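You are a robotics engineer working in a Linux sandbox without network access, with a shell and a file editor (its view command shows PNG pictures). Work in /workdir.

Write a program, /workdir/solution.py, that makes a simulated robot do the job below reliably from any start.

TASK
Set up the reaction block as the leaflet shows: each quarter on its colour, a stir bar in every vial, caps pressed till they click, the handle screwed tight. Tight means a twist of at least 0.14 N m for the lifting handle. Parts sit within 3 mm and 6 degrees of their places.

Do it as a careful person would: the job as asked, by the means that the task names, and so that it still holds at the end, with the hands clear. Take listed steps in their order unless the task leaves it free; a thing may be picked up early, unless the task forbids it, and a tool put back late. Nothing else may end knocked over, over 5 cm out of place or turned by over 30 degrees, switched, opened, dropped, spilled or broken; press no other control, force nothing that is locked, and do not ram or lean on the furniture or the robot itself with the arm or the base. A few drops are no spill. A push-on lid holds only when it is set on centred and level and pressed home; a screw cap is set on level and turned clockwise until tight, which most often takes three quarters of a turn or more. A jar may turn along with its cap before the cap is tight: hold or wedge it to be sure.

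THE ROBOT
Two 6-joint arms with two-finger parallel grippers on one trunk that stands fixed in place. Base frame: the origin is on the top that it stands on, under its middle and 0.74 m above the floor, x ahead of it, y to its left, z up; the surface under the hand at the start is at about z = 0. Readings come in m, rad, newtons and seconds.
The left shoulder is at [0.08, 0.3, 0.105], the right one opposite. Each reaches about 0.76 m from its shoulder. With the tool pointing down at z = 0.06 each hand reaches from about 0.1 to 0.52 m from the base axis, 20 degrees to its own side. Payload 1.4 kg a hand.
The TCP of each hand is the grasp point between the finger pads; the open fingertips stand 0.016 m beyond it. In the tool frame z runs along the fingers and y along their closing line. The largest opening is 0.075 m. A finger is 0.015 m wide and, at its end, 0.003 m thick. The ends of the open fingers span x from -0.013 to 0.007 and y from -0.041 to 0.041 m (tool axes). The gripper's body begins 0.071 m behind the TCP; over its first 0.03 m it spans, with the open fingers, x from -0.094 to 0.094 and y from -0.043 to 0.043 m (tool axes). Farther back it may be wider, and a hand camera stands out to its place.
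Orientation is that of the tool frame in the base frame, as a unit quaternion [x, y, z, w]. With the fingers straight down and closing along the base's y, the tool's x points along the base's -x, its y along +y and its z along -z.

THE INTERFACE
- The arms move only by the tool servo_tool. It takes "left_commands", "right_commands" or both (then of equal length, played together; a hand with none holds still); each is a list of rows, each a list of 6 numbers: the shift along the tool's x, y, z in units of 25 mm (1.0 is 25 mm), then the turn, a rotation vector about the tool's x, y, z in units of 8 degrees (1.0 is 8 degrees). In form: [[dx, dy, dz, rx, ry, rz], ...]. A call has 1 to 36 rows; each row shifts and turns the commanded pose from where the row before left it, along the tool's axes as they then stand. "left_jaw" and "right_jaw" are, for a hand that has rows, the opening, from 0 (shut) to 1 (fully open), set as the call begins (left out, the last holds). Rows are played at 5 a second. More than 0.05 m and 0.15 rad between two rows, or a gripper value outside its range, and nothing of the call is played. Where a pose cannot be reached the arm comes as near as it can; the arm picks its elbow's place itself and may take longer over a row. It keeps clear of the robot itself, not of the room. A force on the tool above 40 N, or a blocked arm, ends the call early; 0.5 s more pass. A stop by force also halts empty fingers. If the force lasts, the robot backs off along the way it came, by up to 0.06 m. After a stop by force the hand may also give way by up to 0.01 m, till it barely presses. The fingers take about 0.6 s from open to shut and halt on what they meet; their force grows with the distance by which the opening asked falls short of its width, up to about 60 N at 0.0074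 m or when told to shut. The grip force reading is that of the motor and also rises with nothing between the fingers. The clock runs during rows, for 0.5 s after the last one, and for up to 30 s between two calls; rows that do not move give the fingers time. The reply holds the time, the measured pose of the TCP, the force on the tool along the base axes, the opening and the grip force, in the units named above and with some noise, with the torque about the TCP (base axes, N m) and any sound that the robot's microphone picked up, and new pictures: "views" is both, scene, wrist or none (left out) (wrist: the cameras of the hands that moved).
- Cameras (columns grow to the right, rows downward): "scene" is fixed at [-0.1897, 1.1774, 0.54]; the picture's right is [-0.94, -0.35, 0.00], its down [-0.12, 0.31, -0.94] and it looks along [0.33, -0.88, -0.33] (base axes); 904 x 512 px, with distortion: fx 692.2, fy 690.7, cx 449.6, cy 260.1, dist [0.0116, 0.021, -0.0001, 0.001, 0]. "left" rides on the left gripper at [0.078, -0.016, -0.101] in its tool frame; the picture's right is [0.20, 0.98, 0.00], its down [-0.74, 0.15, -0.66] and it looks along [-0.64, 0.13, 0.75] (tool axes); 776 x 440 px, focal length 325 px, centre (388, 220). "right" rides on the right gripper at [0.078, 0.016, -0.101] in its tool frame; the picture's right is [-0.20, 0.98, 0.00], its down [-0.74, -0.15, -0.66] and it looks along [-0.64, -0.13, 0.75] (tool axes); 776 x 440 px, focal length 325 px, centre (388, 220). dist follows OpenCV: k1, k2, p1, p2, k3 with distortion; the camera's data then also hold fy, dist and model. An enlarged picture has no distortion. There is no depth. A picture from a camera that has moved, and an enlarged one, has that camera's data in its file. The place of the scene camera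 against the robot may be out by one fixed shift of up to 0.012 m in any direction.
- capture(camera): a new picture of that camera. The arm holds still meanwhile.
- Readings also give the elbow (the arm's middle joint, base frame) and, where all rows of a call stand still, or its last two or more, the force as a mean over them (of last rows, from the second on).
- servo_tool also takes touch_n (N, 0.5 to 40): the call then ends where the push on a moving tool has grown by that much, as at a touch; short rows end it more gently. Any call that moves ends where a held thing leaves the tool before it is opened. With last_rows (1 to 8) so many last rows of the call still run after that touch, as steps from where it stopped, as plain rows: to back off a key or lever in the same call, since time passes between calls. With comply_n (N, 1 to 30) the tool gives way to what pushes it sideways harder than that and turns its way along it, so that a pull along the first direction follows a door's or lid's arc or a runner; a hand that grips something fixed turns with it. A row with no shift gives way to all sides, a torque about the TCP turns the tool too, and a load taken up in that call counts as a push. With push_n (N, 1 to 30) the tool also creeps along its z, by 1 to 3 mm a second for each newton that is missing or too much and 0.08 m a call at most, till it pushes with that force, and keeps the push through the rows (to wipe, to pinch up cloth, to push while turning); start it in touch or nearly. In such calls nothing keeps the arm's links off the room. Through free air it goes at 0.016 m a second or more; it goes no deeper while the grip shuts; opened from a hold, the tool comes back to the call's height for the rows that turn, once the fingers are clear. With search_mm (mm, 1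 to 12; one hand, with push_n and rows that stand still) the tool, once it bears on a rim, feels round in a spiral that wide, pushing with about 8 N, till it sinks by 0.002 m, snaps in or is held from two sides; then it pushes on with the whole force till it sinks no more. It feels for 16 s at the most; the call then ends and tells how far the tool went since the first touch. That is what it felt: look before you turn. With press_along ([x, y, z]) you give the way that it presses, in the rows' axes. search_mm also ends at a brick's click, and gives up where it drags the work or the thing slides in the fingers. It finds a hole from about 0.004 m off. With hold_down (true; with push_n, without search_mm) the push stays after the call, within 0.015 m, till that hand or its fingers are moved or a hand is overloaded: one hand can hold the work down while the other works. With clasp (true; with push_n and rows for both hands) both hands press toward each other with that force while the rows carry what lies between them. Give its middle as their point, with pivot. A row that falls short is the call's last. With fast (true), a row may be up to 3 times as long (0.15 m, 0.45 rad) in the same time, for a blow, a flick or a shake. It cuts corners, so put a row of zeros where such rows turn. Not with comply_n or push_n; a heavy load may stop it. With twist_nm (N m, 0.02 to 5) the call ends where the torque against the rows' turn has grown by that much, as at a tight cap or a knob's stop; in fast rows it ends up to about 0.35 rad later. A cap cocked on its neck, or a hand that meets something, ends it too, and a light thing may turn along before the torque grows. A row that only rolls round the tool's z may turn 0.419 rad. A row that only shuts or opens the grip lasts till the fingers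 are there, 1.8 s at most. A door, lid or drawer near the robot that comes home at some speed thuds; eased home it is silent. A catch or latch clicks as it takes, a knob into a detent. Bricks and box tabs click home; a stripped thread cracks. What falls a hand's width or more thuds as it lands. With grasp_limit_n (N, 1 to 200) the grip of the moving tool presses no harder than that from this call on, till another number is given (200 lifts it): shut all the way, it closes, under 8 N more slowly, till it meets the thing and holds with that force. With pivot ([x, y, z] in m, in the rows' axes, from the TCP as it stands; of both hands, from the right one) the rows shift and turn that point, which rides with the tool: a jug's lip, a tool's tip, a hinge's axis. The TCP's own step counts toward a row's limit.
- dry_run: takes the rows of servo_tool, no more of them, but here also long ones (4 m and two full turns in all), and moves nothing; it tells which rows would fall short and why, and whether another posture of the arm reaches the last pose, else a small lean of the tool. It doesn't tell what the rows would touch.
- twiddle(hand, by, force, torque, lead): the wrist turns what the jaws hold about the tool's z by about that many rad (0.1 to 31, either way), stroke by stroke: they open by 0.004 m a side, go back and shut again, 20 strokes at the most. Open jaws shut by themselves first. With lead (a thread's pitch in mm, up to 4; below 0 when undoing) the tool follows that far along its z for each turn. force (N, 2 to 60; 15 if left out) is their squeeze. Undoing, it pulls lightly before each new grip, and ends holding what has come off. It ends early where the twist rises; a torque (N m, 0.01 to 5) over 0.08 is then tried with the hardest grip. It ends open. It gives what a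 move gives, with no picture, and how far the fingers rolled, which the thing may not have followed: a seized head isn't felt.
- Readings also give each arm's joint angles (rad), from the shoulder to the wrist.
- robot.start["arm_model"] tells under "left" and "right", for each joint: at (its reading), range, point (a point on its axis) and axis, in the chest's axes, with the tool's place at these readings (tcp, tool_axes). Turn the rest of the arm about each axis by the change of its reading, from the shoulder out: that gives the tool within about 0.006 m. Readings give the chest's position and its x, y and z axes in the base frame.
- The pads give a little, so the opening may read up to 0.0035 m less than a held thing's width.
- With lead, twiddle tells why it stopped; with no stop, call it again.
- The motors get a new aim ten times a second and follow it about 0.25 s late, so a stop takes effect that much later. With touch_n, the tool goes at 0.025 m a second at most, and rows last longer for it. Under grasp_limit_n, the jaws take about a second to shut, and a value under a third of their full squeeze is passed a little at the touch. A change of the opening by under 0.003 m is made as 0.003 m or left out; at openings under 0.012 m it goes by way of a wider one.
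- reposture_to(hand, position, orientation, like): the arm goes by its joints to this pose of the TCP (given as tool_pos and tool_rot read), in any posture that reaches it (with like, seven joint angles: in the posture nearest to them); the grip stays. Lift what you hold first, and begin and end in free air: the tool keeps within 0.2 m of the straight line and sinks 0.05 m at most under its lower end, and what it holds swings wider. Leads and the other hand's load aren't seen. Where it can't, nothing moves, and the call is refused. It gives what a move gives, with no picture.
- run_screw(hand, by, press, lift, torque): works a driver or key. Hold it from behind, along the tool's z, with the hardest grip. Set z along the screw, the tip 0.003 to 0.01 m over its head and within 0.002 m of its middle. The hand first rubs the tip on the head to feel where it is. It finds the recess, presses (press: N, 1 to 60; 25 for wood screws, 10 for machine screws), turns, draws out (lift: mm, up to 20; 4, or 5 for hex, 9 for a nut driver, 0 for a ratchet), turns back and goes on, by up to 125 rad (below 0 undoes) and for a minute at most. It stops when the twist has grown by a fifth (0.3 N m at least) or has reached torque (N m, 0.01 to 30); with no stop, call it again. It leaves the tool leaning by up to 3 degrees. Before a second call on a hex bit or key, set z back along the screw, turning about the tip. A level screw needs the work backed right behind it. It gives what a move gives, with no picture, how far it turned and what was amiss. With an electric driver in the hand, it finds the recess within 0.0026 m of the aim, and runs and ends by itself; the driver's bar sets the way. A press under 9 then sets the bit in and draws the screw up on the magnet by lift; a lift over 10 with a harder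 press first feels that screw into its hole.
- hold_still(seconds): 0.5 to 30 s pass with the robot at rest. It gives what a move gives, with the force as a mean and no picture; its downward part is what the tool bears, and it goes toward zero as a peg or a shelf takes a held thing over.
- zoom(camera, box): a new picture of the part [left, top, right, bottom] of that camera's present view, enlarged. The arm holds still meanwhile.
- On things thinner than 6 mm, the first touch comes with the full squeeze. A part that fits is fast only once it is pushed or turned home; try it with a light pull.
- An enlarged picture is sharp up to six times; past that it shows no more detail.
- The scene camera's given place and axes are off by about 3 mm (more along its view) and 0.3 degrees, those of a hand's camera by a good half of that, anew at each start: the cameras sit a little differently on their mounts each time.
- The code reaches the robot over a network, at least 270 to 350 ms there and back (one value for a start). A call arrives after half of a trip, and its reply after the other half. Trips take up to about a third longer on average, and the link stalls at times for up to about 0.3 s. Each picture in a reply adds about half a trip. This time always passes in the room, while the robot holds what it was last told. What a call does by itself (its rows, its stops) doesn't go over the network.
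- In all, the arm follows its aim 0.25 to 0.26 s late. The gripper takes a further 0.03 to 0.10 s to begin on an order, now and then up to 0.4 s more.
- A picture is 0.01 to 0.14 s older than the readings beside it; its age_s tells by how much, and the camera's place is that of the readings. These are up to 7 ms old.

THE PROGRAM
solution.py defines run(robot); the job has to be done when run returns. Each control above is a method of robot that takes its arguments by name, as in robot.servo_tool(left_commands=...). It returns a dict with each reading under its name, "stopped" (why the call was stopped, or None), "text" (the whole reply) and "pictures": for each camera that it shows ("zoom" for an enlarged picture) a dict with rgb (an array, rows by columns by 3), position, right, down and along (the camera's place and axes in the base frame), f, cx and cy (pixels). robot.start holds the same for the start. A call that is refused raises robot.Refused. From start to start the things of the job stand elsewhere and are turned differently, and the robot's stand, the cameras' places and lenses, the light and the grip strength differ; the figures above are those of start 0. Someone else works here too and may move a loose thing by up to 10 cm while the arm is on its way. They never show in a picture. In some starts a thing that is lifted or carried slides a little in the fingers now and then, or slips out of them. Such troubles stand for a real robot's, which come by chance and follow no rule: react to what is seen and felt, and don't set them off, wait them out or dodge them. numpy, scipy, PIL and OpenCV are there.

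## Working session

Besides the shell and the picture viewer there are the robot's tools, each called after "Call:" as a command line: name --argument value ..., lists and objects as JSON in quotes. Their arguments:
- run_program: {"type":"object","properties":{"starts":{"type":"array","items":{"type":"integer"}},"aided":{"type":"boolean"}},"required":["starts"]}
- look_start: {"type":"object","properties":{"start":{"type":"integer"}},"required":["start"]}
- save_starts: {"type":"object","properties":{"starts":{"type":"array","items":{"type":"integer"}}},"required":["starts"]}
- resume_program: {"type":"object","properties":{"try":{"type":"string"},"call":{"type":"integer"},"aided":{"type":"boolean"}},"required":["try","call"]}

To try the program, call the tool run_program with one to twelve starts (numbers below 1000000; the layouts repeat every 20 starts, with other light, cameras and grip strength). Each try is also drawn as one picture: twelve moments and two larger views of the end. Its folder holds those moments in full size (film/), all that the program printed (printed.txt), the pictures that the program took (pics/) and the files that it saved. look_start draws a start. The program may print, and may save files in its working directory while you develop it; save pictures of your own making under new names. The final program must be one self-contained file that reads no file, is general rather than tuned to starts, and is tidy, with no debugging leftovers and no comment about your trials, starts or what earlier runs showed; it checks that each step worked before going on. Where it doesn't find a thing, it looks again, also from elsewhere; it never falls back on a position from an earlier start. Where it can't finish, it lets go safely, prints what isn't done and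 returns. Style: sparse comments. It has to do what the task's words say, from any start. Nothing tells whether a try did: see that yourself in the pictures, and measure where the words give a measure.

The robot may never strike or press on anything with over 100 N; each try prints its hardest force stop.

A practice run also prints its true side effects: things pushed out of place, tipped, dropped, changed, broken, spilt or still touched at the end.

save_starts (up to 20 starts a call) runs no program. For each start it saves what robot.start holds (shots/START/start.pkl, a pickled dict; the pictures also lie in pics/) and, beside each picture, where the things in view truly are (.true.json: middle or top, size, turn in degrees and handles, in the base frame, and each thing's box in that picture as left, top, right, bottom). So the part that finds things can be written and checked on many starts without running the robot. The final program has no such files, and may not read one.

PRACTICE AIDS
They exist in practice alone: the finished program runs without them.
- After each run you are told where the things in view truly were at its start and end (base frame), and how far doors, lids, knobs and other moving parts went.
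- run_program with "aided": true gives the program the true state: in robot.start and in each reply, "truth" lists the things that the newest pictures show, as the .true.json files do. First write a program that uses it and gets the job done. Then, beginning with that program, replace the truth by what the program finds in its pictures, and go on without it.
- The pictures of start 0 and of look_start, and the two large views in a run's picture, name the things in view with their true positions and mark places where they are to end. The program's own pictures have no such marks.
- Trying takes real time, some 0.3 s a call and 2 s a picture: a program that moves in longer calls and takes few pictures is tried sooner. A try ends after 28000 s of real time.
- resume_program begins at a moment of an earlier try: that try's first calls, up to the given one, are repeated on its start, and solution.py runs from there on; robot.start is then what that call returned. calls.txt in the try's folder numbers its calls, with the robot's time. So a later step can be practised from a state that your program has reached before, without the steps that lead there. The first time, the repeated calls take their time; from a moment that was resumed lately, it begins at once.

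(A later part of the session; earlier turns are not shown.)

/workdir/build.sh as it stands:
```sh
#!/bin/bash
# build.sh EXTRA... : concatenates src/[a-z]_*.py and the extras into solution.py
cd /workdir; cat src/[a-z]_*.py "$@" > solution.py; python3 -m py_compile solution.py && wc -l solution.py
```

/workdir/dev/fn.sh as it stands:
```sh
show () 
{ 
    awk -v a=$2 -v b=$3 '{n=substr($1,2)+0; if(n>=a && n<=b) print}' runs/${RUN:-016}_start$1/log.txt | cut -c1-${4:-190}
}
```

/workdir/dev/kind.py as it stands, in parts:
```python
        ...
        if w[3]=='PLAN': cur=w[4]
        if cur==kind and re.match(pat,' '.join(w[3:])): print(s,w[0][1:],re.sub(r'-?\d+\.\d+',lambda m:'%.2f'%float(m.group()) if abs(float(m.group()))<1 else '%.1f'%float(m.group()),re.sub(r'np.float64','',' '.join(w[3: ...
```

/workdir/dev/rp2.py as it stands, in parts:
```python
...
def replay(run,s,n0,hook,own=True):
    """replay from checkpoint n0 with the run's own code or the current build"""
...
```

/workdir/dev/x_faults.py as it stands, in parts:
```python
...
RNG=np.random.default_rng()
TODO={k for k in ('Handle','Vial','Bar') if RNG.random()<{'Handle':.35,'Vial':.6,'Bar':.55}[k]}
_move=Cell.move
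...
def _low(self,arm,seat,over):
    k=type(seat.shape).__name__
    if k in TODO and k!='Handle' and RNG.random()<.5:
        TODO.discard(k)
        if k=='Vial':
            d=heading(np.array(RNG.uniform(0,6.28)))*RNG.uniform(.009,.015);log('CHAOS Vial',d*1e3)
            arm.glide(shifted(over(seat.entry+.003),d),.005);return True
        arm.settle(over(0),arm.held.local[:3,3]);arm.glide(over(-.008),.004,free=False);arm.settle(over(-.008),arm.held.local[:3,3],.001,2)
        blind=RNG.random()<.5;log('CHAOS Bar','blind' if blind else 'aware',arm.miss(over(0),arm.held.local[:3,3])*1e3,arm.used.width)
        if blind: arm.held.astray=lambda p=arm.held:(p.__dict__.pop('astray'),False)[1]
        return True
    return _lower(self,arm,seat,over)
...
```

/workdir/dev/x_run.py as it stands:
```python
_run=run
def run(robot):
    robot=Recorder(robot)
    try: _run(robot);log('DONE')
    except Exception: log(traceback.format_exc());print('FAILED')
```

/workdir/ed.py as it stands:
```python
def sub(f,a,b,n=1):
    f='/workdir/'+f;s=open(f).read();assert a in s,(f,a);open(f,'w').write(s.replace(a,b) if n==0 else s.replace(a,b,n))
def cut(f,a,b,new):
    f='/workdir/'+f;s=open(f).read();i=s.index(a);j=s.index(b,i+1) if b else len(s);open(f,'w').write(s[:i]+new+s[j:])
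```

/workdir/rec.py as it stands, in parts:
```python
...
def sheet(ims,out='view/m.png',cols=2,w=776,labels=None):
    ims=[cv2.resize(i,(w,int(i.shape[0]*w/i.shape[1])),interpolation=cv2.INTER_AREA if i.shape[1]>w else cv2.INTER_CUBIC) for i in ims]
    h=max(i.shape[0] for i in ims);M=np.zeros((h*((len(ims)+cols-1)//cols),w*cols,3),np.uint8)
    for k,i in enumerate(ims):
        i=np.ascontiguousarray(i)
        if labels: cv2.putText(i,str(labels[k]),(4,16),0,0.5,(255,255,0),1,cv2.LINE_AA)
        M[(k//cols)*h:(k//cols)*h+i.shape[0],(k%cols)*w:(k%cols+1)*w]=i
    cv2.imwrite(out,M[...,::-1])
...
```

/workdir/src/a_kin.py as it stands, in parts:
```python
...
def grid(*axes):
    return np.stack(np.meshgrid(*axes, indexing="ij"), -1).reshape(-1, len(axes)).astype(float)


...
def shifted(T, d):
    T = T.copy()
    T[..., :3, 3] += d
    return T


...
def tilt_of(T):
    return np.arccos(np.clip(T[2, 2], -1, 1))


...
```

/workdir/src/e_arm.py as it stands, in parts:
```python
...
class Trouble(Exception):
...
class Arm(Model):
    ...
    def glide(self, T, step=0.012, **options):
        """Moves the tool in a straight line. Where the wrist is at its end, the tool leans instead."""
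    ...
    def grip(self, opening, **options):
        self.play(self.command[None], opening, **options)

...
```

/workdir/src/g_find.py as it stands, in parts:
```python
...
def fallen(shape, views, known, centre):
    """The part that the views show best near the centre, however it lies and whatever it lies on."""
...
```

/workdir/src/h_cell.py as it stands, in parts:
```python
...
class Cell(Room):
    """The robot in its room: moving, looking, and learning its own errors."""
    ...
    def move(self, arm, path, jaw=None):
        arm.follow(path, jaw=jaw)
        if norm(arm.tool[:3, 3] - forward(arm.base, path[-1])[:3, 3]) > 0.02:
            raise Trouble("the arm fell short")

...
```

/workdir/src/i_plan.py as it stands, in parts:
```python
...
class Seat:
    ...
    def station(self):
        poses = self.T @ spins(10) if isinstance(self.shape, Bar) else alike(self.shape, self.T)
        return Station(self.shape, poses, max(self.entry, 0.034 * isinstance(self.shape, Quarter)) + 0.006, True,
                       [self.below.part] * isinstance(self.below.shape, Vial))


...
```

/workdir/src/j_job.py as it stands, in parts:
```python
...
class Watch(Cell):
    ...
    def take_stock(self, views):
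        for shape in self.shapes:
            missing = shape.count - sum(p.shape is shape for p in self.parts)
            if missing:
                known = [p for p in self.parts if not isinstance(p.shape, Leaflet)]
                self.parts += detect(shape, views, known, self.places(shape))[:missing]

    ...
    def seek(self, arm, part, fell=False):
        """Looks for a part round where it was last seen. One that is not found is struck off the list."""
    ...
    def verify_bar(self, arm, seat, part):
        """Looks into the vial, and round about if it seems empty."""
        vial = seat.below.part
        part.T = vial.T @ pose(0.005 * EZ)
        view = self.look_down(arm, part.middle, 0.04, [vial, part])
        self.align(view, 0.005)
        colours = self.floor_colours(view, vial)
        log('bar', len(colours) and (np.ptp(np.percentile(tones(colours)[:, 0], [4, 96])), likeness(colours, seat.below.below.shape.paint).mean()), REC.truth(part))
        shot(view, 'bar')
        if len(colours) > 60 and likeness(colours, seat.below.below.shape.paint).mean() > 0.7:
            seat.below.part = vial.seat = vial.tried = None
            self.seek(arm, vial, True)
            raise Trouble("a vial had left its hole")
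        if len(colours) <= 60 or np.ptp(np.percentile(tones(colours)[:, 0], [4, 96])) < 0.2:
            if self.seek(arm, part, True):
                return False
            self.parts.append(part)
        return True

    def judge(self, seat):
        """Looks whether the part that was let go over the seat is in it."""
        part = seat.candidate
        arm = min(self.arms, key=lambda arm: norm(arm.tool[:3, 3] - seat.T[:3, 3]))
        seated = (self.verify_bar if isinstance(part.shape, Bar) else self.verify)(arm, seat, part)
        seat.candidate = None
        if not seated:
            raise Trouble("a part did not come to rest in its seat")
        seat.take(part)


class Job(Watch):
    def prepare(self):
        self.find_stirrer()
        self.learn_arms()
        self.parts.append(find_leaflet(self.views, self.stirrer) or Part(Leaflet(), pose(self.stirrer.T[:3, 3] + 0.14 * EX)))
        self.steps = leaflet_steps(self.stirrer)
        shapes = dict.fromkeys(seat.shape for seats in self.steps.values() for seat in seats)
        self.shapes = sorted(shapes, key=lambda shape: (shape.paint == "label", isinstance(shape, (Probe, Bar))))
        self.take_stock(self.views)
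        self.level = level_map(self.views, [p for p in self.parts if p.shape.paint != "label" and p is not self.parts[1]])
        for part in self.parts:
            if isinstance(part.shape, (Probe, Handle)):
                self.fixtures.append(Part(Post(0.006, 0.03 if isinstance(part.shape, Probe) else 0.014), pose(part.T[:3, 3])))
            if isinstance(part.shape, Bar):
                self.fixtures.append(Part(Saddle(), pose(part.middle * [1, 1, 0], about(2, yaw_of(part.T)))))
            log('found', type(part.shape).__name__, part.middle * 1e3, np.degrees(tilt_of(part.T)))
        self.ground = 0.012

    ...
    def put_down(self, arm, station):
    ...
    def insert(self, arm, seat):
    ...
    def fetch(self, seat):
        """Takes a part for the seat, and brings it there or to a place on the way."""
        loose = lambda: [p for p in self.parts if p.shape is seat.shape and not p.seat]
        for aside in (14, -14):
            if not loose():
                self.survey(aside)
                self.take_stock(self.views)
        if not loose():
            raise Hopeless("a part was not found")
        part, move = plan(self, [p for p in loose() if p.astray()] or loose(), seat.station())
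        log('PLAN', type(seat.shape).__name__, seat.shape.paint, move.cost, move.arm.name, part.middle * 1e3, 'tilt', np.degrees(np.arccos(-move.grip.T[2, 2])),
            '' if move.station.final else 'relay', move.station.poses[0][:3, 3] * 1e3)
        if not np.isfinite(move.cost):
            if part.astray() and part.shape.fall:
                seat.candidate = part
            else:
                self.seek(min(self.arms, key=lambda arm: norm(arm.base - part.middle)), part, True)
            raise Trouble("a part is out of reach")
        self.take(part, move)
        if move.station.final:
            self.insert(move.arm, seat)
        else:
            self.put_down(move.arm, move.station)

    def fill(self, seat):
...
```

```bash
cd /workdir; grep -E "FAULTS|CHAOS|TROUBLE|LOST|seek|STOPPED|Hopeless:|PLAN|stranded" runs/023_start86/log.txt | grep -v "torque grew" | sed -n '/^\[281/,$p' | sed 's/np.float64//g; s/array//g' | cut -c1-175; echo; tail -22 runs/023_start74/log.txt | grep -E "^\[" | cut -c1-170; sed -n '/^def guesses/,/^def refine/p' src/g_find.py
```

```text
[281 563 cpu53] TROUBLE the handle cannot be turned with this grip
[281 563 cpu54] PLAN Handle black 0.9203 right [343.68   73.475 143.921] tilt 37.5  [341.091  74.486 102.84 ]
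[358 841 cpu63] PLAN Vial label 2.2675 left [461.318 -77.253  31.926] tilt 45.0  [367.631 101.192  73.84 ]
[376 886 cpu66] CHAOS Vial [14.296 -0.874  0.   ]
[383 900 cpu67] TROUBLE a part did not come to rest in its seat
[383 900 cpu68] PLAN Vial label 2.1728 left [381.612  97.434 134.526] tilt 30.0  [367.791 101.156  73.84 ]
[401 926 cpu75] PLAN Vial label 1.5644 right [ 246.835 -362.744   31.298] tilt 30.0  [314.784 101.296  73.84 ]
[428 984 cpu83] PLAN Vial label 1.4065 right [ 256.778 -290.083   34.491] tilt 30.0  [367.795  48.003  73.84 ]
[454 1032 cpu87] PLAN Vial label 0.9026 right [ 387.761 -275.578   34.053] tilt 30.0  [314.607  48.306  73.84 ]
[479 1074 cpu90] PLAN Bar label 1.836 left [ 291.856 -149.717   13.889] tilt 30.0  [367.482 101.235 147.04 ]
[507 1133 cpu95] PLAN Bar label 1.1954 left [291.127 -79.734  13.928] tilt 30.0  [315.112 101.315 147.04 ]
[531 1172 cpu97] CHAOS Bar blind [ 0.395  0.489 -7.837] 0.018
[535 1185 cpu99] PLAN Bar label 2.1114 right [ 292.986 -219.706   13.863] tilt 37.5  [368.415  48.459 147.04 ]
[567 1234 cpu101] TROUBLE a part caught on its seat
[586 1262 cpu103] PLAN Bar label 1.1487 right [ 294.389 -290.193   13.81 ] tilt 30.0  [315.369  47.706 147.04 ]
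[612 1305 cpu109] PLAN Cap orange 2.8742 left [360.596 -77.505   4.668] tilt 15.0  [366.964 102.245 127.74 ]
[641 1369 cpu115] PLAN Cap orange 1.8077 left [ 391.707 -159.385    4.595] tilt 30.0  [314.764 100.464 127.74 ]
[670 1419 cpu117] TROUBLE no click
[675 1424 cpu118] TROUBLE the part slid in the fingers
[693 1451 cpu119] TROUBLE no click
[697 1455 cpu120] TROUBLE the part slid in the fingers
[710 1476 cpu121] TROUBLE no click
[714 1480 cpu121] TROUBLE the part slid in the fingers
[725 1499 cpu123] STOPPED stopped in row 5 (left hand): the arm was blocked; the commanded pose is now the measured one
[726 1505 cpu123] STOPPED stopped in row 23 (left hand): the arm was blocked; the commanded pose is now the measured one
[727 1511 cpu123] STOPPED stopped in row 26 (left hand): the arm was blocked; the commanded pose is now the measured one
[728 1518 cpu123] STOPPED stopped in row 26 (left hand): the arm was blocked; the commanded pose is now the measured one
[729 1524 cpu123] STOPPED stopped in row 26 (left hand): the arm was blocked; the commanded pose is now the measured one
[730 1525 cpu123] TROUBLE no click
[731 1527 cpu123] TROUBLE a cap did not click
[740 1543 cpu124] PLAN Cap orange 1.1736 left [241.617 489.617   5.8  ] tilt 22.5  [313.224 101.501 127.74 ]
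[742 1546 cpu125] TROUBLE a part had shifted
[742 1546 cpu126] PLAN Cap orange 1.19 left [230.414 502.632   3.992] tilt 22.5  [313.224 101.501 127.74 ]
[765 1581 cpu127] TROUBLE no click
[774 1592 cpu128] TROUBLE no click
[781 1601 cpu129] TROUBLE no click
[792 1615 cpu129] TROUBLE no click
[793 1616 cpu129] TROUBLE a cap did not click
[803 1632 cpu131] PLAN Cap orange 2.2444 left [304. 416.  12.] tilt 22.5  [314.995 101.226 127.74 ]
[823 1662 cpu133] TROUBLE no click
[836 1678 cpu134] TROUBLE no click
[846 1691 cpu135] TROUBLE no click
[859 1708 cpu135] TROUBLE no click
[860 1709 cpu135] TROUBLE a cap did not click
[870 1726 cpu137] PLAN Cap orange 2.7004 left [249.467 497.467   5.8  ] tilt 15.0  [315.191 101.1   127.74 ]
[888 1767 cpu139] TROUBLE no click
[899 1781 cpu140] TROUBLE no click
[911 1795 cpu140] TROUBLE no click
[925 1813 cpu141] TROUBLE no click
[926 1814 cpu141] TROUBLE a cap did not click
[935 1832 cpu146] PLAN Cap orange 3.0031 left [304. 416.  12.] tilt 15.0  [314.753 101.165 127.74 ]
[955 1867 cpu149] TROUBLE no click
[969 1885 cpu150] TROUBLE no click
[979 1899 cpu152] TROUBLE no click
[991 1915 cpu153] TROUBLE no click
[992 1917 cpu153] TROUBLE a cap did not click
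[1001 1933 cpu155] PLAN Cap orange 2.9087 left [304. 416.  12.] tilt 30.0  [313.373 101.299 127.74 ]
[1019 1963 cpu156] TROUBLE no click
[1031 1980 cpu157] TROUBLE no click
[1042 1994 cpu158] TROUBLE no click
[1054 2011 cpu159] TROUBLE no click
[1055 2013 cpu159] TROUBLE a cap did not click
[1065 2029 cpu164] PLAN Cap orange 3.1436 left [304. 416.  12.] tilt 30.0  [315.225 101.294 127.74 ]
[1084 2062 cpu166] TROUBLE no click
[1095 2076 cpu167] TROUBLE no click
[1109 2095 cpu168] TROUBLE no click
[1121 2110 cpu168] TROUBLE no click
[1122 2112 cpu168] TROUBLE a cap did not click
[1132 2129 cpu173] PLAN Cap orange 3.8664 left [304. 416.  12.] tilt 15.0  [314.722 100.503 127.74 ]
[1150 2165 cpu176] TROUBLE no click
[1162 2181 cpu177] TROUBLE no click
[1171 2192 cpu178] TROUBLE no click
[1184 2209 cpu180] TROUBLE no click
[1185 2211 cpu180] TROUBLE a cap did not click
[1194 2228 cpu184] PLAN Cap orange 3.9749 left [304. 416.  12.] tilt 22.5  [314.402 100.667 127.74 ]
[1216 2266 cpu186] TROUBLE no click
[1229 2282 cpu187] TROUBLE no click
[1242 2298 cpu188] TROUBLE no click
[1253 2312 cpu189] TROUBLE no click
[1254 2314 cpu189] TROUBLE a cap did not click
[1264 2330 cpu194] PLAN Cap orange 4.1958 left [304. 416.  12.] tilt 15.0  [315.036 101.298 127.74 ]
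[1285 2369 cpu196] TROUBLE no click
[1295 2383 cpu198] TROUBLE no click
[1303 2394 cpu199] TROUBLE no click
[1314 2408 cpu201] TROUBLE no click
[1315 2410 cpu201] TROUBLE a cap did not click
<run_path>.Hopeless: a cap did not click

[203 397 cpu31] at grasp [ 0.156 -0.569 -0.128] [ 0.156 -0.569 -0.128] [ 0.1  -0.3   2.9   0.    0.06  0.03]
[204 399 cpu31] gap 0.0267 0.028
[206 402 cpu31] CHAOS Handle [371.308 226.037  57.034]
[208 406 cpu31] LOST Handle [374.991 225.656  58.574]
[213 413 cpu31] seek 0 None ([0.595, 0.299, 0.011], 82)
[215 416 cpu33] seek 1 None ([0.595, 0.299, 0.011], 82)
[217 422 cpu36] seek 2 None ([0.595, 0.299, 0.011], 82)
[283 555 cpu39] Traceback (most recent call last):
[285 560 cpu39] DONE
def guesses(shape, views, known, places):
    """Likely poses of such a part, with its middle over one of the places."""
    turned = lambda poses, turns: (poses[:, None] @ turns).reshape(-1, 4, 4)
    if isinstance(shape, Vial):
        sights = [(v, glass_map(v, floor_map(v, known))) for v in views]
        low = places[vial_scores(shape, pose(places - 0.006 * EZ - 0.01 * EX), sights, True) > 0.2]
        sets = pose(places), turned(pose(low), spins(12) @ pose([-0.02, 0, 0.012], about(1, np.pi / 2)))
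        sets = [poses[vial_scores(shape, poses, sights, True) > 0.15] for poses in sets]
        return [peak for poses in sets for peak in peaks(poses, vial_scores(shape, poses, sights), shape, 0.22, 7)]
    sights = [sight(v, known, shape.paint) for v in views]
    poses = pose(places[paint_scores(shape, pose(places), sights, True) > 0.2])
    if not shape.symmetric:
        poses = turned(poses, spins(20, 180) if isinstance(shape, Bar) else spins(6))
    return peaks(poses, paint_scores(shape, poses, sights), shape, 0.2, 2 * shape.count + (3 if isinstance(shape, Quarter) else 1))


def refine(part, views, known, reach=0.004):
```

```bash
cd /workdir; python3 - <<'E'
import sys;sys.path.insert(0,'/workdir')
from ed import sub,cut
sub('src/j_job.py','''            seat.below.part = vial.seat = vial.tried = None
            self.seek(arm, vial, True)
            raise Trouble("a vial had left its hole")
''','''            self.reopen(seat.below)
            raise Trouble("a vial had left its hole")
''')
sub('src/j_job.py','''    def judge(self, seat):''','''    def reopen(self, seat):
        """Has the part in this seat, and what it holds, looked at again."""
        for other in itertools.chain(*self.steps.values()):
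            if other.part and seat in (other, other.below):
                other.candidate, other.part = other.part, None
                other.candidate.seat = None

    def judge(self, seat):''')
sub('src/j_job.py','''        if move.station.final:
            self.insert(move.arm, seat)
        else:
            self.put_down(move.arm, move.station)
''','''        if not move.station.final:
            return self.put_down(move.arm, move.station)
        try:
            self.insert(move.arm, seat)
        except Trouble:
            if isinstance(seat.below.shape, Vial):
                self.reopen(seat.below)
            raise
''')
sub('src/j_job.py','''                self.take_stock(self.views)
        if not loose():''','''                self.take_stock(self.views)
            if not loose() and seat.shape.paint != "label":
                known = [p for p in self.parts if not isinstance(p.shape, Leaflet)]
                found = (fallen(seat.shape, self.views, known, p) for p in grid((0.2, 0.5), (-0.45, -0.15, 0.15, 0.45), [0]))
                self.parts += sorted(filter(None, found), key=lambda p: (0.4 - p.match) * p.points)[:1]
        if not loose():''')
E
./build.sh src/dbg.py dev/x_run.py; ls runs/023_start74/state | tail -2; cd dev; cat > wide.py <<'E'
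from rp2 import *
import numpy as np,time,glob
np.set_printoptions(precision=3,suppress=True,linewidth=200)
def hook(S,c,robot,d):
    fl=S.fallen
    def f(shape,views,known,centre):
        t=time.time();p=fl(shape,views,known,centre);print(robot.n,len(views),centre,p and (p.middle,round(p.match,2),p.points,np.degrees(S.tilt_of(p.T))),round(time.time()-t,1),flush=True);return p
    S.fallen=f
    pl=S.plan
    def g(room,parts,goal):
        r=pl(room,parts,goal);print('plan',robot.n,r[0].middle,r[1].cost,r[1].station.final);return r
    S.plan=g
    mv=S.Cell.move
    def chaos(self,arm,path,jaw=None):
        part=arm.held
        if part and isinstance(part.shape,S.Handle) and robot.n<208:
            arm.glide(S.shifted(arm.tool,[0.012,0.0,-0.012]))
            arm.held=None;arm.grip(arm.used.opening);arm.held=part;arm.grip(0)
        mv(self,arm,path,jaw)
    S.Cell.move=chaos
n0=int(sorted(glob.glob('/workdir/runs/023_start74/state/*'))[-1][-8:-4])
replay('023',74,n0,hook,False)
E
python3 wide.py | sed 's/np.float64//g; s/array//g'
```

```text
2619 solution.py
0170.pkl
0199.pkl
plan 199 [0.361 0.227 0.038] 0.5317480343971333 True
215 3 [0.375 0.226 0.   ] None 2.1
217 4 [0.375 0.226 0.   ] None 3.0
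250 16 [ 0.2  -0.45  0.  ] None 2.9
250 16 [ 0.2  -0.15  0.  ] None 3.1
250 16 [0.2  0.15 0.  ] None 2.7
250 16 [0.2  0.45 0.  ] None 2.7
250 16 [ 0.5  -0.45  0.  ] None 5.2
250 16 [ 0.5  -0.15  0.  ] None 5.2
250 16 [0.5  0.15 0.  ] None 4.5
250 16 [0.5  0.45 0.  ] (([0.598, 0.294, 0.001]), (0.73), 177, (79.28302979282653)) 3.0
plan 250 [0.598 0.294 0.001] 5.5495032902015815 False
74 ended 253 AssertionError((253, 'capture', 'hold_still'))
```

```bash
cd /workdir; cp -r src old/src_024; sed -i "s/{'Handle':.35,'Vial':.6,'Bar':.55}/{'Handle':.4,'Vial':.9,'Bar':.3}/; s/RNG.uniform(.009,.015)/RNG.uniform(.009,.013)/; /S=\[t\['centre'\]/d; /if S and any/d" dev/x_faults.py; tail -6 dev/x_faults.py; ./build.sh src/dbg.py dev/x_faults.py; python3 -c "import solution"; python3 -m pyflakes solution.py 2>/dev/null | head
```

```text
    return _lower(self,arm,seat,over)
Job.lower=_low
def run(robot):
    robot=Recorder(robot);log('FAULTS',TODO)
    try: _run(robot);log('DONE')
    except Exception: log(traceback.format_exc());print('FAILED')
2645 solution.py
```

Call:
run_program --starts '[74,75,81,83,86,87,88,70]' --aided true

```text
start 74: the program ran to its end; ended at 1352 s after 638 calls; force stops 0; side effects: none; picture: runs/024_start74/film.png
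truly, at the start (base frame, m): round stirrer middle [0.365, 0.026, 0.059], turned 83.0 degrees; insulating ring middle [0.442, 0.422, 0.019], turned 69.0 degrees; red quarter block middle [0.45, 0.2, 0.023], turned -90.0 degrees; glass vial middle [0.426, -0.122, 0.037], turned 176.0 degrees; yellow quarter block middle [0.274, 0.421, 0.023], turned -59.0 degrees; glass vial middle [0.33, -0.213, 0.037], turned 98.0 degrees; green quarter block middle [0.29, 0.19, 0.023], turned -90.0 degrees; glass vial middle [0.409, -0.34, 0.037], turned -22.0 degrees; blue quarter block middle [0.285, 0.285, 0.023], turned -90.0 degrees; glass vial middle [0.259, -0.419, 0.031], turned 83.0 degrees; temperature probe middle [0.364, 0.159, 0.056], turned -90.0 degrees; vial cap middle [0.371, -0.104, 0.012], turned -80.0 degrees; vial cap middle [0.504, -0.242, 0.011], turned 155.0 degrees; vial cap middle [0.383, -0.403, 0.009], turned -137.0 degrees; vial cap middle [0.387, -0.186, 0.012], turned -21.0 degrees; lifting handle middle [0.365, 0.23, 0.043], turned -90.0 degrees
truly, at the end (base frame, m): round stirrer middle [0.365, 0.026, 0.059], turned 83.0 degrees; insulating ring middle [0.343, 0.028, 0.08], turned 3.0 degrees; red quarter block middle [0.316, 0.064, 0.089], turned 82.0 degrees; glass vial middle [0.32, 0.059, 0.108], turned 166.0 degrees; short stir bar middle [0.373, 0.052, 0.084], turned 168.0 degrees; yellow quarter block middle [0.307, 0.001, 0.089], turned 173.0 degrees; glass vial middle [0.372, 0.051, 0.108], turned 57.0 degrees; green quarter block middle [0.371, -0.006, 0.089], turned -97.0 degrees; glass vial middle [0.314, 0.006, 0.108], turned 104.0 degrees; short stir bar middle [0.312, 0.005, 0.084], turned 91.0 degrees; blue quarter block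 middle [0.378, 0.056, 0.089], turned -7.0 degrees; glass vial middle [0.366, 0.0, 0.108], turned 122.0 degrees; short stir bar middle [0.32, 0.06, 0.084], turned 90.0 degrees; temperature probe middle [0.341, 0.08, 0.127], turned -104.0 degrees; vial cap middle [0.32, 0.059, 0.137], turned -133.0 degrees; vial cap middle [0.314, 0.006, 0.137], turned 145.0 degrees

start 75: the program ran to its end; ended at 1452 s after 661 calls; force stops 0; side effects: none; picture: runs/024_start75/film.png
truly, at the start (base frame, m): round stirrer middle [0.198, 0.019, 0.059], turned -84.0 degrees; insulating ring middle [0.333, 0.361, 0.02], turned -81.0 degrees; red quarter block middle [0.357, 0.2, 0.023], turned -179.0 degrees; glass vial middle [0.442, -0.308, 0.013], turned -82.0 degrees; yellow quarter block middle [0.19, 0.454, 0.02], turned 33.0 degrees; glass vial middle [0.312, -0.187, 0.037], turned -8.0 degrees; green quarter block middle [0.148, 0.177, 0.023], turned 126.0 degrees; glass vial middle [0.399, -0.238, 0.037], turned -128.0 degrees; short stir bar middle [0.185, -0.275, 0.018], turned -90.0 degrees; blue quarter block middle [0.185, 0.285, 0.023], turned -90.0 degrees; glass vial middle [0.396, -0.425, 0.031], turned -95.0 degrees; short stir bar middle [0.185, -0.345, 0.018], turned -90.0 degrees; temperature probe middle [0.264, 0.159, 0.056], turned -90.0 degrees; vial cap middle [0.288, -0.434, 0.006], turned -122.0 degrees; vial cap middle [0.25, -0.223, 0.012], turned 28.0 degrees; vial cap middle [0.335, -0.306, 0.012], turned -113.0 degrees
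truly, at the end (base frame, m): round stirrer middle [0.198, 0.019, 0.059], turned -84.0 degrees; insulating ring middle [0.221, 0.021, 0.08], turned -154.0 degrees; red quarter block middle [0.254, -0.006, 0.089], turned -84.0 degrees; glass vial middle [0.249, -0.001, 0.108], turned 117.0 degrees; short stir bar middle [0.242, 0.048, 0.084], turned 148.0 degrees; yellow quarter block middle [0.249, 0.056, 0.089], turned 6.0 degrees; glass vial middle [0.245, 0.05, 0.108], turned -129.0 degrees; short stir bar middle [0.188, 0.046, 0.084], turned 102.0 degrees; green quarter block middle [0.185, 0.05, 0.089], turned 96.0 degrees; glass vial middle [0.191, 0.045, 0.108], turned -134.0 degrees; short stir bar middle [0.198, -0.01, 0.084], turned -146.0 degrees; blue quarter block middle [0.192, -0.013, 0.089], turned -174.0 degrees; glass vial middle [0.197, -0.008, 0.108], turned -23.0 degrees; short stir bar middle [0.249, 0.0, 0.084], turned -162.0 degrees; temperature probe middle [0.234, -0.027, 0.127], turned -79.0 degrees; vial cap middle [0.191, 0.045, 0.137], turned -74.0 degrees

start 81: the program ran to its end; ended at 1652 s after 776 calls; force stops 0; side effects: none; picture: runs/024_start81/film.png
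truly, at the start (base frame, m): round stirrer middle [0.326, 0.12, 0.059], turned -90.0 degrees; insulating ring middle [0.418, 0.448, 0.02], turned -90.0 degrees; red quarter block middle [0.46, 0.307, 0.023], turned 116.0 degrees; glass vial middle [0.419, -0.029, 0.037], turned -57.0 degrees; short stir bar middle [0.285, -0.035, 0.018], turned -90.0 degrees; yellow quarter block middle [0.252, 0.521, 0.023], turned 159.0 degrees; short stir bar middle [0.285, -0.105, 0.018], turned -90.0 degrees; green quarter block middle [0.225, 0.25, 0.021], turned -170.0 degrees; glass vial middle [0.199, -0.128, 0.013], turned -86.0 degrees; blue quarter block middle [0.251, 0.374, 0.023], turned 15.0 degrees; glass vial middle [0.489, -0.195, 0.037], turned 44.0 degrees; temperature probe middle [0.364, 0.26, 0.056], turned -90.0 degrees; vial cap middle [0.348, -0.001, 0.012], turned 7.0 degrees; vial cap middle [0.354, -0.303, 0.009], turned -133.0 degrees; vial cap middle [0.29, -0.293, 0.011], turned -73.0 degrees; vial cap middle [0.421, -0.245, 0.012], turned 130.0 degrees
truly, at the end (base frame, m): round stirrer middle [0.326, 0.12, 0.059], turned -90.0 degrees; insulating ring middle [0.347, 0.12, 0.08], turned -140.0 degrees; red quarter block middle [0.38, 0.088, 0.089], turned -91.0 degrees; glass vial middle [0.375, 0.146, 0.115], turned 128.0 degrees; short stir bar middle [0.377, 0.094, 0.084], turned -135.0 degrees; yellow quarter block middle [0.379, 0.151, 0.089], turned 0.0 degrees; glass vial middle [0.322, 0.146, 0.108], turned 149.0 degrees; short stir bar middle [0.37, 0.145, 0.081], turned 160.0 degrees; green quarter block middle [0.316, 0.152, 0.089], turned 90.0 degrees; glass vial middle [0.322, 0.093, 0.108], turned 46.0 degrees; short stir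 bar middle [0.318, 0.144, 0.084], turned -113.0 degrees; blue quarter block middle [0.316, 0.088, 0.089], turned -180.0 degrees; glass vial middle [0.375, 0.093, 0.108], turned -143.0 degrees; short stir bar middle [0.321, 0.094, 0.084], turned -43.0 degrees; temperature probe middle [0.364, 0.26, 0.056], turned -90.0 degrees; vial cap middle [0.171, 0.04, 0.006], turned 101.0 degrees
Stopped: a part was not found. Not done: vials, stir bars, caps, temperature probe.

start 83: the program ran to its end; ended at 1530 s after 687 calls; force stops 0; side effects: none; picture: runs/024_start83/film.png
truly, at the start (base frame, m): round stirrer middle [0.267, 0.069, 0.059], turned -91.0 degrees; insulating ring middle [0.38, 0.422, 0.02], turned -23.0 degrees; red quarter block middle [0.4, 0.25, 0.023], turned -90.0 degrees; glass vial middle [0.144, -0.072, 0.013], turned 95.0 degrees; short stir bar middle [0.236, -0.079, 0.018], turned -91.0 degrees; yellow quarter block middle [0.235, 0.43, 0.023], turned -90.0 degrees; glass vial middle [0.281, -0.324, 0.037], turned 167.0 degrees; short stir bar middle [0.234, -0.149, 0.018], turned -91.0 degrees; green quarter block middle [0.24, 0.24, 0.023], turned -90.0 degrees; glass vial middle [0.429, -0.375, 0.013], turned 1.0 degrees; blue quarter block middle [0.235, 0.335, 0.023], turned -90.0 degrees; glass vial middle [0.307, -0.138, 0.037], turned 18.0 degrees; short stir bar middle [0.231, -0.289, 0.018], turned -91.0 degrees; temperature probe middle [0.314, 0.209, 0.056], turned -90.0 degrees; vial cap middle [0.347, -0.073, 0.012], turned 50.0 degrees; vial cap middle [0.267, -0.275, 0.012], turned 78.0 degrees
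truly, at the end (base frame, m): round stirrer middle [0.267, 0.069, 0.059], turned -91.0 degrees; insulating ring middle [0.289, 0.068, 0.08], turned -93.0 degrees; red quarter block middle [0.322, 0.037, 0.089], turned -90.0 degrees; glass vial middle [0.316, 0.042, 0.108], turned 63.0 degrees; short stir bar middle [0.318, 0.094, 0.084], turned 179.0 degrees; yellow quarter block middle [0.322, 0.099, 0.089], turned -1.0 degrees; glass vial middle [0.264, 0.095, 0.108], turned 96.0 degrees; green quarter block middle [0.258, 0.1, 0.089], turned 89.0 degrees; glass vial middle [0.263, 0.043, 0.108], turned 173.0 degrees; blue quarter block middle [0.258, 0.038, 0.089], turned 180.0 degrees; glass vial middle [0.317, 0.094, 0.108], turned -137.0 degrees; temperature probe middle [0.298, 0.016, 0.127], turned -87.0 degrees; vial cap middle [0.317, 0.094, 0.137], turned -75.0 degrees; vial cap middle [0.263, 0.043, 0.137], turned 133.0 degrees; vial cap middle [0.316, 0.042, 0.137], turned 7.0 degrees; vial cap middle [0.264, 0.095, 0.137], turned -36.0 degrees

start 86: the program ran to its end; ended at 1318 s after 628 calls; force stops 0; side effects: none; picture: runs/024_start86/film.png
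truly, at the start (base frame, m): round stirrer middle [0.311, 0.081, 0.059], turned -88.0 degrees; insulating ring middle [0.472, 0.438, 0.019], turned 61.0 degrees; red quarter block middle [0.45, 0.25, 0.023], turned -90.0 degrees; glass vial middle [0.458, -0.066, 0.037], turned -88.0 degrees; yellow quarter block middle [0.285, 0.43, 0.023], turned -90.0 degrees; glass vial middle [0.26, -0.284, 0.037], turned -40.0 degrees; short stir bar middle [0.291, -0.143, 0.018], turned -88.0 degrees; green quarter block middle [0.29, 0.24, 0.023], turned -90.0 degrees; glass vial middle [0.253, -0.358, 0.031], turned -45.0 degrees; blue quarter block middle [0.285, 0.335, 0.023], turned -90.0 degrees; glass vial middle [0.391, -0.266, 0.037], turned 121.0 degrees; temperature probe middle [0.364, 0.209, 0.056], turned -90.0 degrees; vial cap middle [0.355, -0.07, 0.012], turned 137.0 degrees; vial cap middle [0.39, -0.151, 0.012], turned 91.0 degrees; vial cap middle [0.323, -0.368, 0.006], turned 162.0 degrees; vial cap middle [0.445, -0.233, 0.012], turned -90.0 degrees
truly, at the end (base frame, m): round stirrer middle [0.311, 0.081, 0.059], turned -88.0 degrees; insulating ring middle [0.333, 0.081, 0.08], turned 12.0 degrees; red quarter block middle [0.365, 0.052, 0.089], turned -89.0 degrees; glass vial middle [0.359, 0.107, 0.108], turned 171.0 degrees; yellow quarter block middle [0.364, 0.113, 0.089], turned 2.0 degrees; glass vial middle [0.36, 0.057, 0.108], turned 138.0 degrees; green quarter block middle [0.301, 0.112, 0.089], turned 92.0 degrees; glass vial middle [0.307, 0.107, 0.108], turned -120.0 degrees; blue quarter block middle [0.302, 0.05, 0.089], turned -178.0 degrees; glass vial middle [0.307, 0.055, 0.108], turned 166.0 degrees; temperature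 probe middle [0.346, 0.032, 0.127], turned -74.0 degrees; vial cap middle [0.359, 0.107, 0.137], turned 22.0 degrees; vial cap middle [0.307, 0.107, 0.137], turned 98.0 degrees; vial cap middle [0.307, 0.055, 0.137], turned -133.0 degrees; vial cap middle [0.36, 0.057, 0.137], turned 96.0 degrees; lifting handle middle [0.333, 0.082, 0.143], turned 78.0 degrees

start 87: the program ran to its end; ended at 1626 s after 778 calls; force stops 0; side effects: none; picture: runs/024_start87/film.png
truly, at the start (base frame, m): round stirrer middle [0.31, 0.121, 0.059], turned -98.0 degrees; insulating ring middle [0.463, 0.47, 0.02], turned 156.0 degrees; red quarter block middle [0.45, 0.303, 0.023], turned 52.0 degrees; glass vial middle [0.445, -0.034, 0.037], turned -90.0 degrees; short stir bar middle [0.275, -0.034, 0.018], turned -90.0 degrees; yellow quarter block middle [0.242, 0.499, 0.023], turned 166.0 degrees; glass vial middle [0.404, -0.128, 0.037], turned -169.0 degrees; green quarter block middle [0.29, 0.29, 0.023], turned -90.0 degrees; glass vial middle [0.448, -0.317, 0.031], turned 3.0 degrees; blue quarter block middle [0.248, 0.387, 0.023], turned -145.0 degrees; glass vial middle [0.358, -0.152, 0.037], turned 78.0 degrees; short stir bar middle [0.276, -0.244, 0.018], turned -90.0 degrees; temperature probe middle [0.364, 0.259, 0.056], turned -90.0 degrees; vial cap middle [0.48, -0.165, 0.012], turned 50.0 degrees; vial cap middle [0.337, -0.281, 0.012], turned -22.0 degrees; vial cap middle [0.273, -0.314, 0.006], turned -28.0 degrees
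truly, at the end (base frame, m): round stirrer middle [0.31, 0.121, 0.059], turned -98.0 degrees; insulating ring middle [0.332, 0.119, 0.08], turned 96.0 degrees; red quarter block middle [0.359, 0.083, 0.089], turned -98.0 degrees; glass vial middle [0.361, 0.142, 0.108], turned 8.0 degrees; short stir bar middle [0.306, 0.151, 0.084], turned -142.0 degrees; yellow quarter block middle [0.368, 0.146, 0.089], turned -7.0 degrees; glass vial middle [0.355, 0.088, 0.108], turned -5.0 degrees; short stir bar middle [0.364, 0.141, 0.084], turned 133.0 degrees; green quarter block middle [0.305, 0.154, 0.089], turned 82.0 degrees; glass vial middle [0.303, 0.095, 0.108], turned 38.0 degrees; short stir bar middle [0.356, 0.086, 0.084], turned 0.0 degrees; blue quarter block middle [0.297, 0.091, 0.089], turned 172.0 degrees; glass vial middle [0.309, 0.148, 0.108], turned 105.0 degrees; short stir bar middle [0.302, 0.095, 0.084], turned -45.0 degrees; temperature probe middle [0.336, 0.065, 0.127], turned -93.0 degrees; vial cap middle [0.361, 0.142, 0.137], turned 73.0 degrees

start 88: the program ran to its end; ended at 557 s after 226 calls; force stops 0; side effects: none; picture: runs/024_start88/film.png
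truly, at the start (base frame, m): round stirrer middle [0.321, 0.116, 0.059], turned -87.0 degrees; insulating ring middle [0.408, 0.531, 0.02], turned 89.0 degrees; red quarter block middle [0.431, 0.307, 0.023], turned 85.0 degrees; glass vial middle [0.498, -0.03, 0.037], turned -98.0 degrees; yellow quarter block middle [0.237, 0.511, 0.023], turned 11.0 degrees; glass vial middle [0.486, -0.091, 0.037], turned 115.0 degrees; green quarter block middle [0.29, 0.29, 0.023], turned -90.0 degrees; glass vial middle [0.254, -0.331, 0.031], turned 158.0 degrees; blue quarter block middle [0.285, 0.385, 0.023], turned -90.0 degrees; glass vial middle [0.319, -0.284, 0.037], turned 115.0 degrees; short stir bar middle [0.285, -0.245, 0.018], turned -90.0 degrees; temperature probe middle [0.364, 0.259, 0.056], turned -90.0 degrees; vial cap middle [0.462, -0.32, 0.006], turned 52.0 degrees; vial cap middle [0.375, -0.187, 0.012], turned -146.0 degrees; vial cap middle [0.389, -0.298, 0.01], turned -162.0 degrees; lifting handle middle [0.365, 0.33, 0.043], turned -90.0 degrees
truly, at the end (base frame, m): round stirrer middle [0.321, 0.116, 0.059], turned -87.0 degrees; insulating ring middle [0.344, 0.118, 0.08], turned 21.0 degrees; red quarter block middle [0.377, 0.087, 0.089], turned -86.0 degrees; glass vial middle [0.498, -0.03, 0.037], turned -98.0 degrees; yellow quarter block middle [0.366, 0.144, 0.109], turned -138.0 degrees; glass vial middle [0.486, -0.091, 0.037], turned 115.0 degrees; green quarter block middle [0.309, 0.146, 0.089], turned 93.0 degrees; glass vial middle [0.254, -0.331, 0.031], turned 158.0 degrees; short stir bar middle [0.285, -0.175, 0.018], turned -90.0 degrees; blue quarter block middle [0.285, 0.385, 0.023], turned -90.0 degrees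; glass vial middle [0.319, -0.284, 0.037], turned 115.0 degrees; short stir bar middle [0.285, -0.245, 0.018], turned -90.0 degrees; temperature probe middle [0.364, 0.259, 0.056], turned -90.0 degrees; vial cap middle [0.372, -0.015, 0.012], turned 71.0 degrees; vial cap middle [0.462, -0.32, 0.006], turned 52.0 degrees; vial cap middle [0.375, -0.187, 0.012], turned -146.0 degrees
Stopped: a part was not found. Not done: quarters, lifting handle, vials, stir bars, caps, temperature probe.

start 70: the program ran to its end; ended at 1497 s after 702 calls; force stops 0; side effects: none; picture: runs/024_start70/film.png
truly, at the start (base frame, m): round stirrer middle [0.316, 0.174, 0.059], turned -88.0 degrees; insulating ring middle [0.422, 0.523, 0.02], turned 77.0 degrees; red quarter block middle [0.45, 0.35, 0.023], turned -90.0 degrees; glass vial middle [0.549, -0.11, 0.013], turned 93.0 degrees; yellow quarter block middle [0.251, 0.556, 0.023], turned 35.0 degrees; glass vial middle [0.41, -0.272, 0.031], turned 76.0 degrees; green quarter block middle [0.29, 0.34, 0.023], turned -90.0 degrees; glass vial middle [0.197, -0.208, 0.013], turned 86.0 degrees; short stir bar middle [0.285, -0.125, 0.018], turned -90.0 degrees; blue quarter block middle [0.285, 0.435, 0.023], turned -90.0 degrees; glass vial middle [0.477, -0.014, 0.037], turned 31.0 degrees; temperature probe middle [0.364, 0.309, 0.056], turned -90.0 degrees; vial cap middle [0.411, -0.138, 0.012], turned 178.0 degrees; vial cap middle [0.292, -0.277, 0.006], turned -84.0 degrees; lifting handle middle [0.365, 0.38, 0.043], turned -90.0 degrees; red hose middle [0.43, -0.338, 0.01]
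truly, at the end (base frame, m): round stirrer middle [0.316, 0.174, 0.059], turned -88.0 degrees; insulating ring middle [0.338, 0.175, 0.08], turned 20.0 degrees; red quarter block middle [0.371, 0.143, 0.089], turned -89.0 degrees; glass vial middle [0.313, 0.147, 0.108], turned 154.0 degrees; short stir bar middle [0.309, 0.198, 0.084], turned 32.0 degrees; yellow quarter block middle [0.369, 0.207, 0.089], turned 2.0 degrees; glass vial middle [0.311, 0.201, 0.108], turned 132.0 degrees; short stir bar middle [0.363, 0.148, 0.084], turned -102.0 degrees; green quarter block middle [0.306, 0.205, 0.089], turned 91.0 degrees; glass vial middle [0.365, 0.148, 0.108], turned 99.0 degrees; short stir bar middle [0.365, 0.2, 0.084], turned -156.0 degrees; blue quarter block middle [0.308, 0.141, 0.089], turned -178.0 degrees; glass vial middle [0.363, 0.202, 0.108], turned -74.0 degrees; short stir bar middle [0.312, 0.147, 0.084], turned -31.0 degrees; temperature probe middle [0.349, 0.121, 0.127], turned -94.0 degrees; vial cap middle [0.311, 0.201, 0.137], turned 54.0 degrees
```

```bash
cd /workdir; for s in 74 75 81 83 86 87 88 70; do echo == $s; grep -E "FAULTS|CHAOS|TROUBLE|LOST|seek|STOPPED|Hopeless:" runs/024_start$s/log.txt | grep -v "torque grew" | sed 's/np.float64//g; s/array//g' | cut -c1-150 | head -24; done
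```

```text
== 74
[0 0 cpu1] FAULTS {'Vial'}
[109 249 cpu29] STOPPED stopped in row 4 (left hand): the held thing left the tool; the commanded pose is now the measured one
[109 249 cpu29] LOST Quarter [438.231 197.075 141.453]
[114 256 cpu29] seek 0 None ([0.447, 0.203, 0.023], 0)
[116 259 cpu38] seek 1 (([0.437, 0.203, 0.02 ]), (0.24201272435072108), (0.84)) ([0.447, 0.203, 0.023], 0)
[338 796 cpu72] CHAOS Vial [-0.666 11.091  0.   ]
[345 808 cpu74] TROUBLE a part did not come to rest in its seat
== 75
[0 0 cpu1] FAULTS {'Vial', 'Bar'}
[268 664 cpu47] CHAOS Vial [-8.237 -5.385  0.   ]
[278 682 cpu51] seek on top (([0.258, 0.058, 0.122]), (85.83445786833957), (0.61)) ([0.271, 0.058, 0.119], 90)
[278 682 cpu51] TROUBLE a part did not come to rest in its seat
[282 698 cpu61] TROUBLE a part had shifted
[443 1038 cpu122] CHAOS Bar blind [ 0.152  0.092 -8.29 ] 0.018
[522 1197 cpu141] seek 0 (([ 0.303, -0.181,  0.01 ]), (1.1021568925531064), (0.86)) ([0.3, -0.187, 0.012], 0)
[522 1197 cpu141] TROUBLE a part was not where it had been
== 81
[0 0 cpu1] FAULTS {'Vial'}
[278 671 cpu48] CHAOS Vial [-5.242 11.602  0.   ]
[506 1104 cpu94] TROUBLE no click
[523 1128 cpu96] TROUBLE no click
[540 1152 cpu99] TROUBLE no click
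[560 1180 cpu101] TROUBLE no click
[561 1182 cpu101] TROUBLE a cap did not click
[563 1189 cpu102] TROUBLE the place is out of reach with this grip
[575 1215 cpu105] TROUBLE a part did not come to rest in its seat
[621 1330 cpu134] TROUBLE a part did not come to rest in its seat
[643 1375 cpu147] TROUBLE a part did not come to rest in its seat
[668 1422 cpu160] TROUBLE a part did not come to rest in its seat
[695 1483 cpu176] TROUBLE a part did not come to rest in its seat
[702 1505 cpu189] seek on top None ([0.375, 0.146, 0.115], 3)
[704 1509 cpu190] seek 0 None ([0.375, 0.146, 0.115], 3)
[706 1512 cpu190] seek 1 None ([0.375, 0.146, 0.115], 3)
[708 1516 cpu190] seek 2 None ([0.375, 0.146, 0.115], 3)
[708 1516 cpu190] TROUBLE a part was not where it had been
<run_path>.Hopeless: a part was not found
== 83
[0 0 cpu1] FAULTS {'Vial', 'Handle'}
[86 211 cpu27] seek 0 (([0.378, 0.335, 0.021]), (0.22390362961521215), (0.9)) ([0.388, 0.326, 0.023], 0)
[86 211 cpu27] TROUBLE a part was not where it had been
[197 398 cpu38] CHAOS Handle [323.043 286.31   62.424]
[199 402 cpu38] LOST Handle [327.983 286.413  63.807]
[204 409 cpu38] seek 0 None None
[206 412 cpu41] seek 1 (([0.337, 0.306, 0.014]), (81.70497656592137), (0.78)) None
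[329 794 cpu53] CHAOS Vial [-7.239 -8.674  0.   ]
[336 803 cpu55] TROUBLE a part did not come to rest in its seat
== 86
[0 0 cpu1] FAULTS {'Bar', 'Vial'}
[85 204 cpu26] seek 0 (([0.444, 0.327, 0.016]), (0.7888350548127646), (0.9)) ([0.437, 0.328, 0.023], 0)
[85 204 cpu26] TROUBLE a part was not where it had been
[281 658 cpu49] CHAOS Vial [-8.777 -4.334  0.   ]
[288 671 cpu51] TROUBLE a part did not come to rest in its seat
[411 916 cpu87] CHAOS Bar aware [ 0.406 -0.003 -8.525] 0.018
== 87
[0 0 cpu1] FAULTS {'Vial', 'Bar'}
[253 651 cpu46] CHAOS Vial [4.584 8.281 0.   ]
[401 938 cpu78] CHAOS Bar aware [ 0.442  0.029 -7.079] 0.018
[402 944 cpu78] TROUBLE fingers in the mouth
[454 1044 cpu90] TROUBLE no click
[471 1066 cpu91] TROUBLE no click
[491 1091 cpu92] TROUBLE no click
[509 1115 cpu92] TROUBLE no click
[510 1117 cpu92] TROUBLE a cap did not click
[512 1124 cpu94] TROUBLE the place is out of reach with this grip
[524 1148 cpu97] TROUBLE the holder was not where it had been
[527 1153 cpu99] TROUBLE a part did not come to rest in its seat
[554 1217 cpu116] TROUBLE the part slid in the fingers
[554 1217 cpu116] TROUBLE the place is out of reach with this grip
[556 1220 cpu117] TROUBLE the place is out of reach with this grip
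[558 1224 cpu117] TROUBLE the place is out of reach with this grip
[560 1227 cpu118] TROUBLE a part did not go in
[597 1296 cpu125] seek 0 (([0.452, 0.242, 0.01 ]), (0.04856832827834665), (0.92)) ([0.435, 0.256, 0.01], 90)
[597 1296 cpu125] TROUBLE a part did not come to rest in its seat
== 88
[0 0 cpu1] FAULTS {'Handle', 'Vial'}
[146 327 cpu31] STOPPED stopped in row 4 (left hand): the held thing left the tool; the commanded pose is now the measured one
[146 327 cpu31] LOST Quarter [368.788 129.756 115.236]
[154 341 cpu33] seek 0 None ([0.366, 0.144, 0.109], 33)
[156 344 cpu37] seek 1 None ([0.366, 0.144, 0.109], 33)
[158 352 cpu44] seek 2 None ([0.366, 0.144, 0.109], 33)
[158 352 cpu44] TROUBLE a part did not come to rest in its seat
<run_path>.Hopeless: a part was not found
== 70
[0 0 cpu1] FAULTS {'Vial'}
[288 696 cpu61] seek 0 (([ 0.203, -0.065,  0.036]), (0.7817038817568126), (0.58)) ([0.193, -0.059, 0.031], 0)
[288 696 cpu61] TROUBLE a part was not where it had been
[306 726 cpu65] CHAOS Vial [-9.036 -4.702  0.   ]
[313 738 cpu67] TROUBLE a part did not come to rest in its seat
[365 868 cpu104] STOPPED out of reach: row 4 (row 4: the arm would meet the robot's body; short by 0.003 m and 0.0 rad)
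[367 872 cpu104] TROUBLE the grip failed
[392 930 cpu119] TROUBLE the part slid in the fingers
```

```bash
cd /workdir; source dev/fn.sh; RUN=024; (show 81 278 284 230; show 87 253 262 230; show 88 128 160 200) | sed 's/np.float64//g; s/array//g' | grep -v align; python3 - <<'E'
import sys,glob,cv2
sys.path.insert(0,'/workdir');import rec
fs=[]
for d,a,b in (('024_start81',279,286),('024_start87',254,262),('024_start88',140,160)):
    fs+=[f for f in sorted(glob.glob('/workdir/runs/%s/shot/*'%d)) if a<=int(f.split('/')[-1][:4])<=b and 'inspect' not in f]
rec.sheet([cv2.imread(f)[...,::-1] for f in fs],'/workdir/view/m.png',3,640,[f.split('/')[-3][-2:]+' '+f.split('/')[-1] for f in fs])
E
```

```text
[278 671 cpu48] CHAOS Vial [-5.242 11.602  0.   ]
[283 676 cpu49] verify [-0.266 -0.094 -2.501] [1.134 0.002] [(0.64), (0.2), (0.51), (0.25), (0.41), (0.23), (0.29)] 88 ([0.381, 0.132, 0.12], 71)
[283 676 cpu55] PLAN Vial label 1.1131 left [ 240.774 -229.465   34.642] tilt 37.5  [326.202 141.663  73.577]
[253 651 cpu46] held 0.7417 63 [ 0.098  0.16  -0.503 -3.185 -4.144 -1.822] TR [ 0.5  0.2 -0.3] tilt 0/0
[253 651 cpu46] line up 1 [0.461 0.345 0.472] [-0.306  0.051  0.251]
[253 651 cpu46] CHAOS Vial [4.584 8.281 0.   ]
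[258 658 cpu46] verify [-0.514 -0.016 -3.215] [1.712 0.125] [(0.62), (0.21), (0.47), (0.37), (0.43), (0.31), (0.31)] 95 ([0.363, 0.124, 0.119], 79)
[258 658 cpu53] PLAN Vial label 1.1896 left [ 356.019 -162.478   34.146] tilt 37.5  [319.827 140.095  76.459]
[260 672 cpu54] inspect Vial 0.6221 [-0.516 -1.087  0.857 -2.866 11.748  0.073] TR [ 2.1 11.5  2. ] tilt 0/1
[262 674 cpu54] inspect Vial 0.6441 [-0.941  0.237  0.025  2.159  2.752  0.004] TR [ 3.  11.3  2. ] tilt 0/1
[132 301 cpu31] SLID? 0.284 [0. 0. 0. 0. 0. 0.]
[132 301 cpu31] held 0.284 63 [0. 0. 0. 0. 0. 0.] TR [-12.4 -12.4  -1. ] tilt 0/0
[132 301 cpu31] line up 0 [ 0.853 -0.889 -1.494] [-0.338  0.288  0.178]
[135 305 cpu31] SLID? 0.323 [0. 0. 0. 0. 0. 0.]
[135 305 cpu31] held 0.323 61 [0. 0. 0. 0. 0. 0.] TR [-14.1 -12.4   0.4] tilt 7/3
[135 305 cpu31] line up 1 [ 5.348 -1.348 15.032] [ 1.025  2.9   -0.147]
[141 316 cpu31] sink 0.002 [ 8.388  0.363 16.998] [ 4.    0.7  13.8  -0.26  0.25 -0.05]
[143 320 cpu31] sink 0.002 [ 8.578  0.521 16.843] [ 2.9   0.7  11.9  -0.16  0.2  -0.03]
[145 325 cpu31] lowered 0.0172
[146 327 cpu31] STOPPED stopped in row 4 (left hand): the held thing left the tool; the commanded pose is now the measured one
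[146 327 cpu31] LOST Quarter [368.788 129.756 115.236]
[149 331 cpu32] verify [0.739 0.664 1.291] [ 1.7   -2.607] [(0.28), (0.2), (0.15), (0.19), (0.12), (0.19), (0.13)] 52 ([0.366, 0.1
[151 337 cpu32] verify [-1.244  0.985  0.502] [  2.419 -10.358] [(0.26), (0.2), (0.22), (0.17), (0.18), (0.26), (0.24)] 61 ([0.366
[154 341 cpu33] seek 0 None ([0.366, 0.144, 0.109], 33)
[156 344 cpu37] seek 1 None ([0.366, 0.144, 0.109], 33)
[158 352 cpu44] seek 2 None ([0.366, 0.144, 0.109], 33)
[158 352 cpu44] TROUBLE a part did not come to rest in its seat
```

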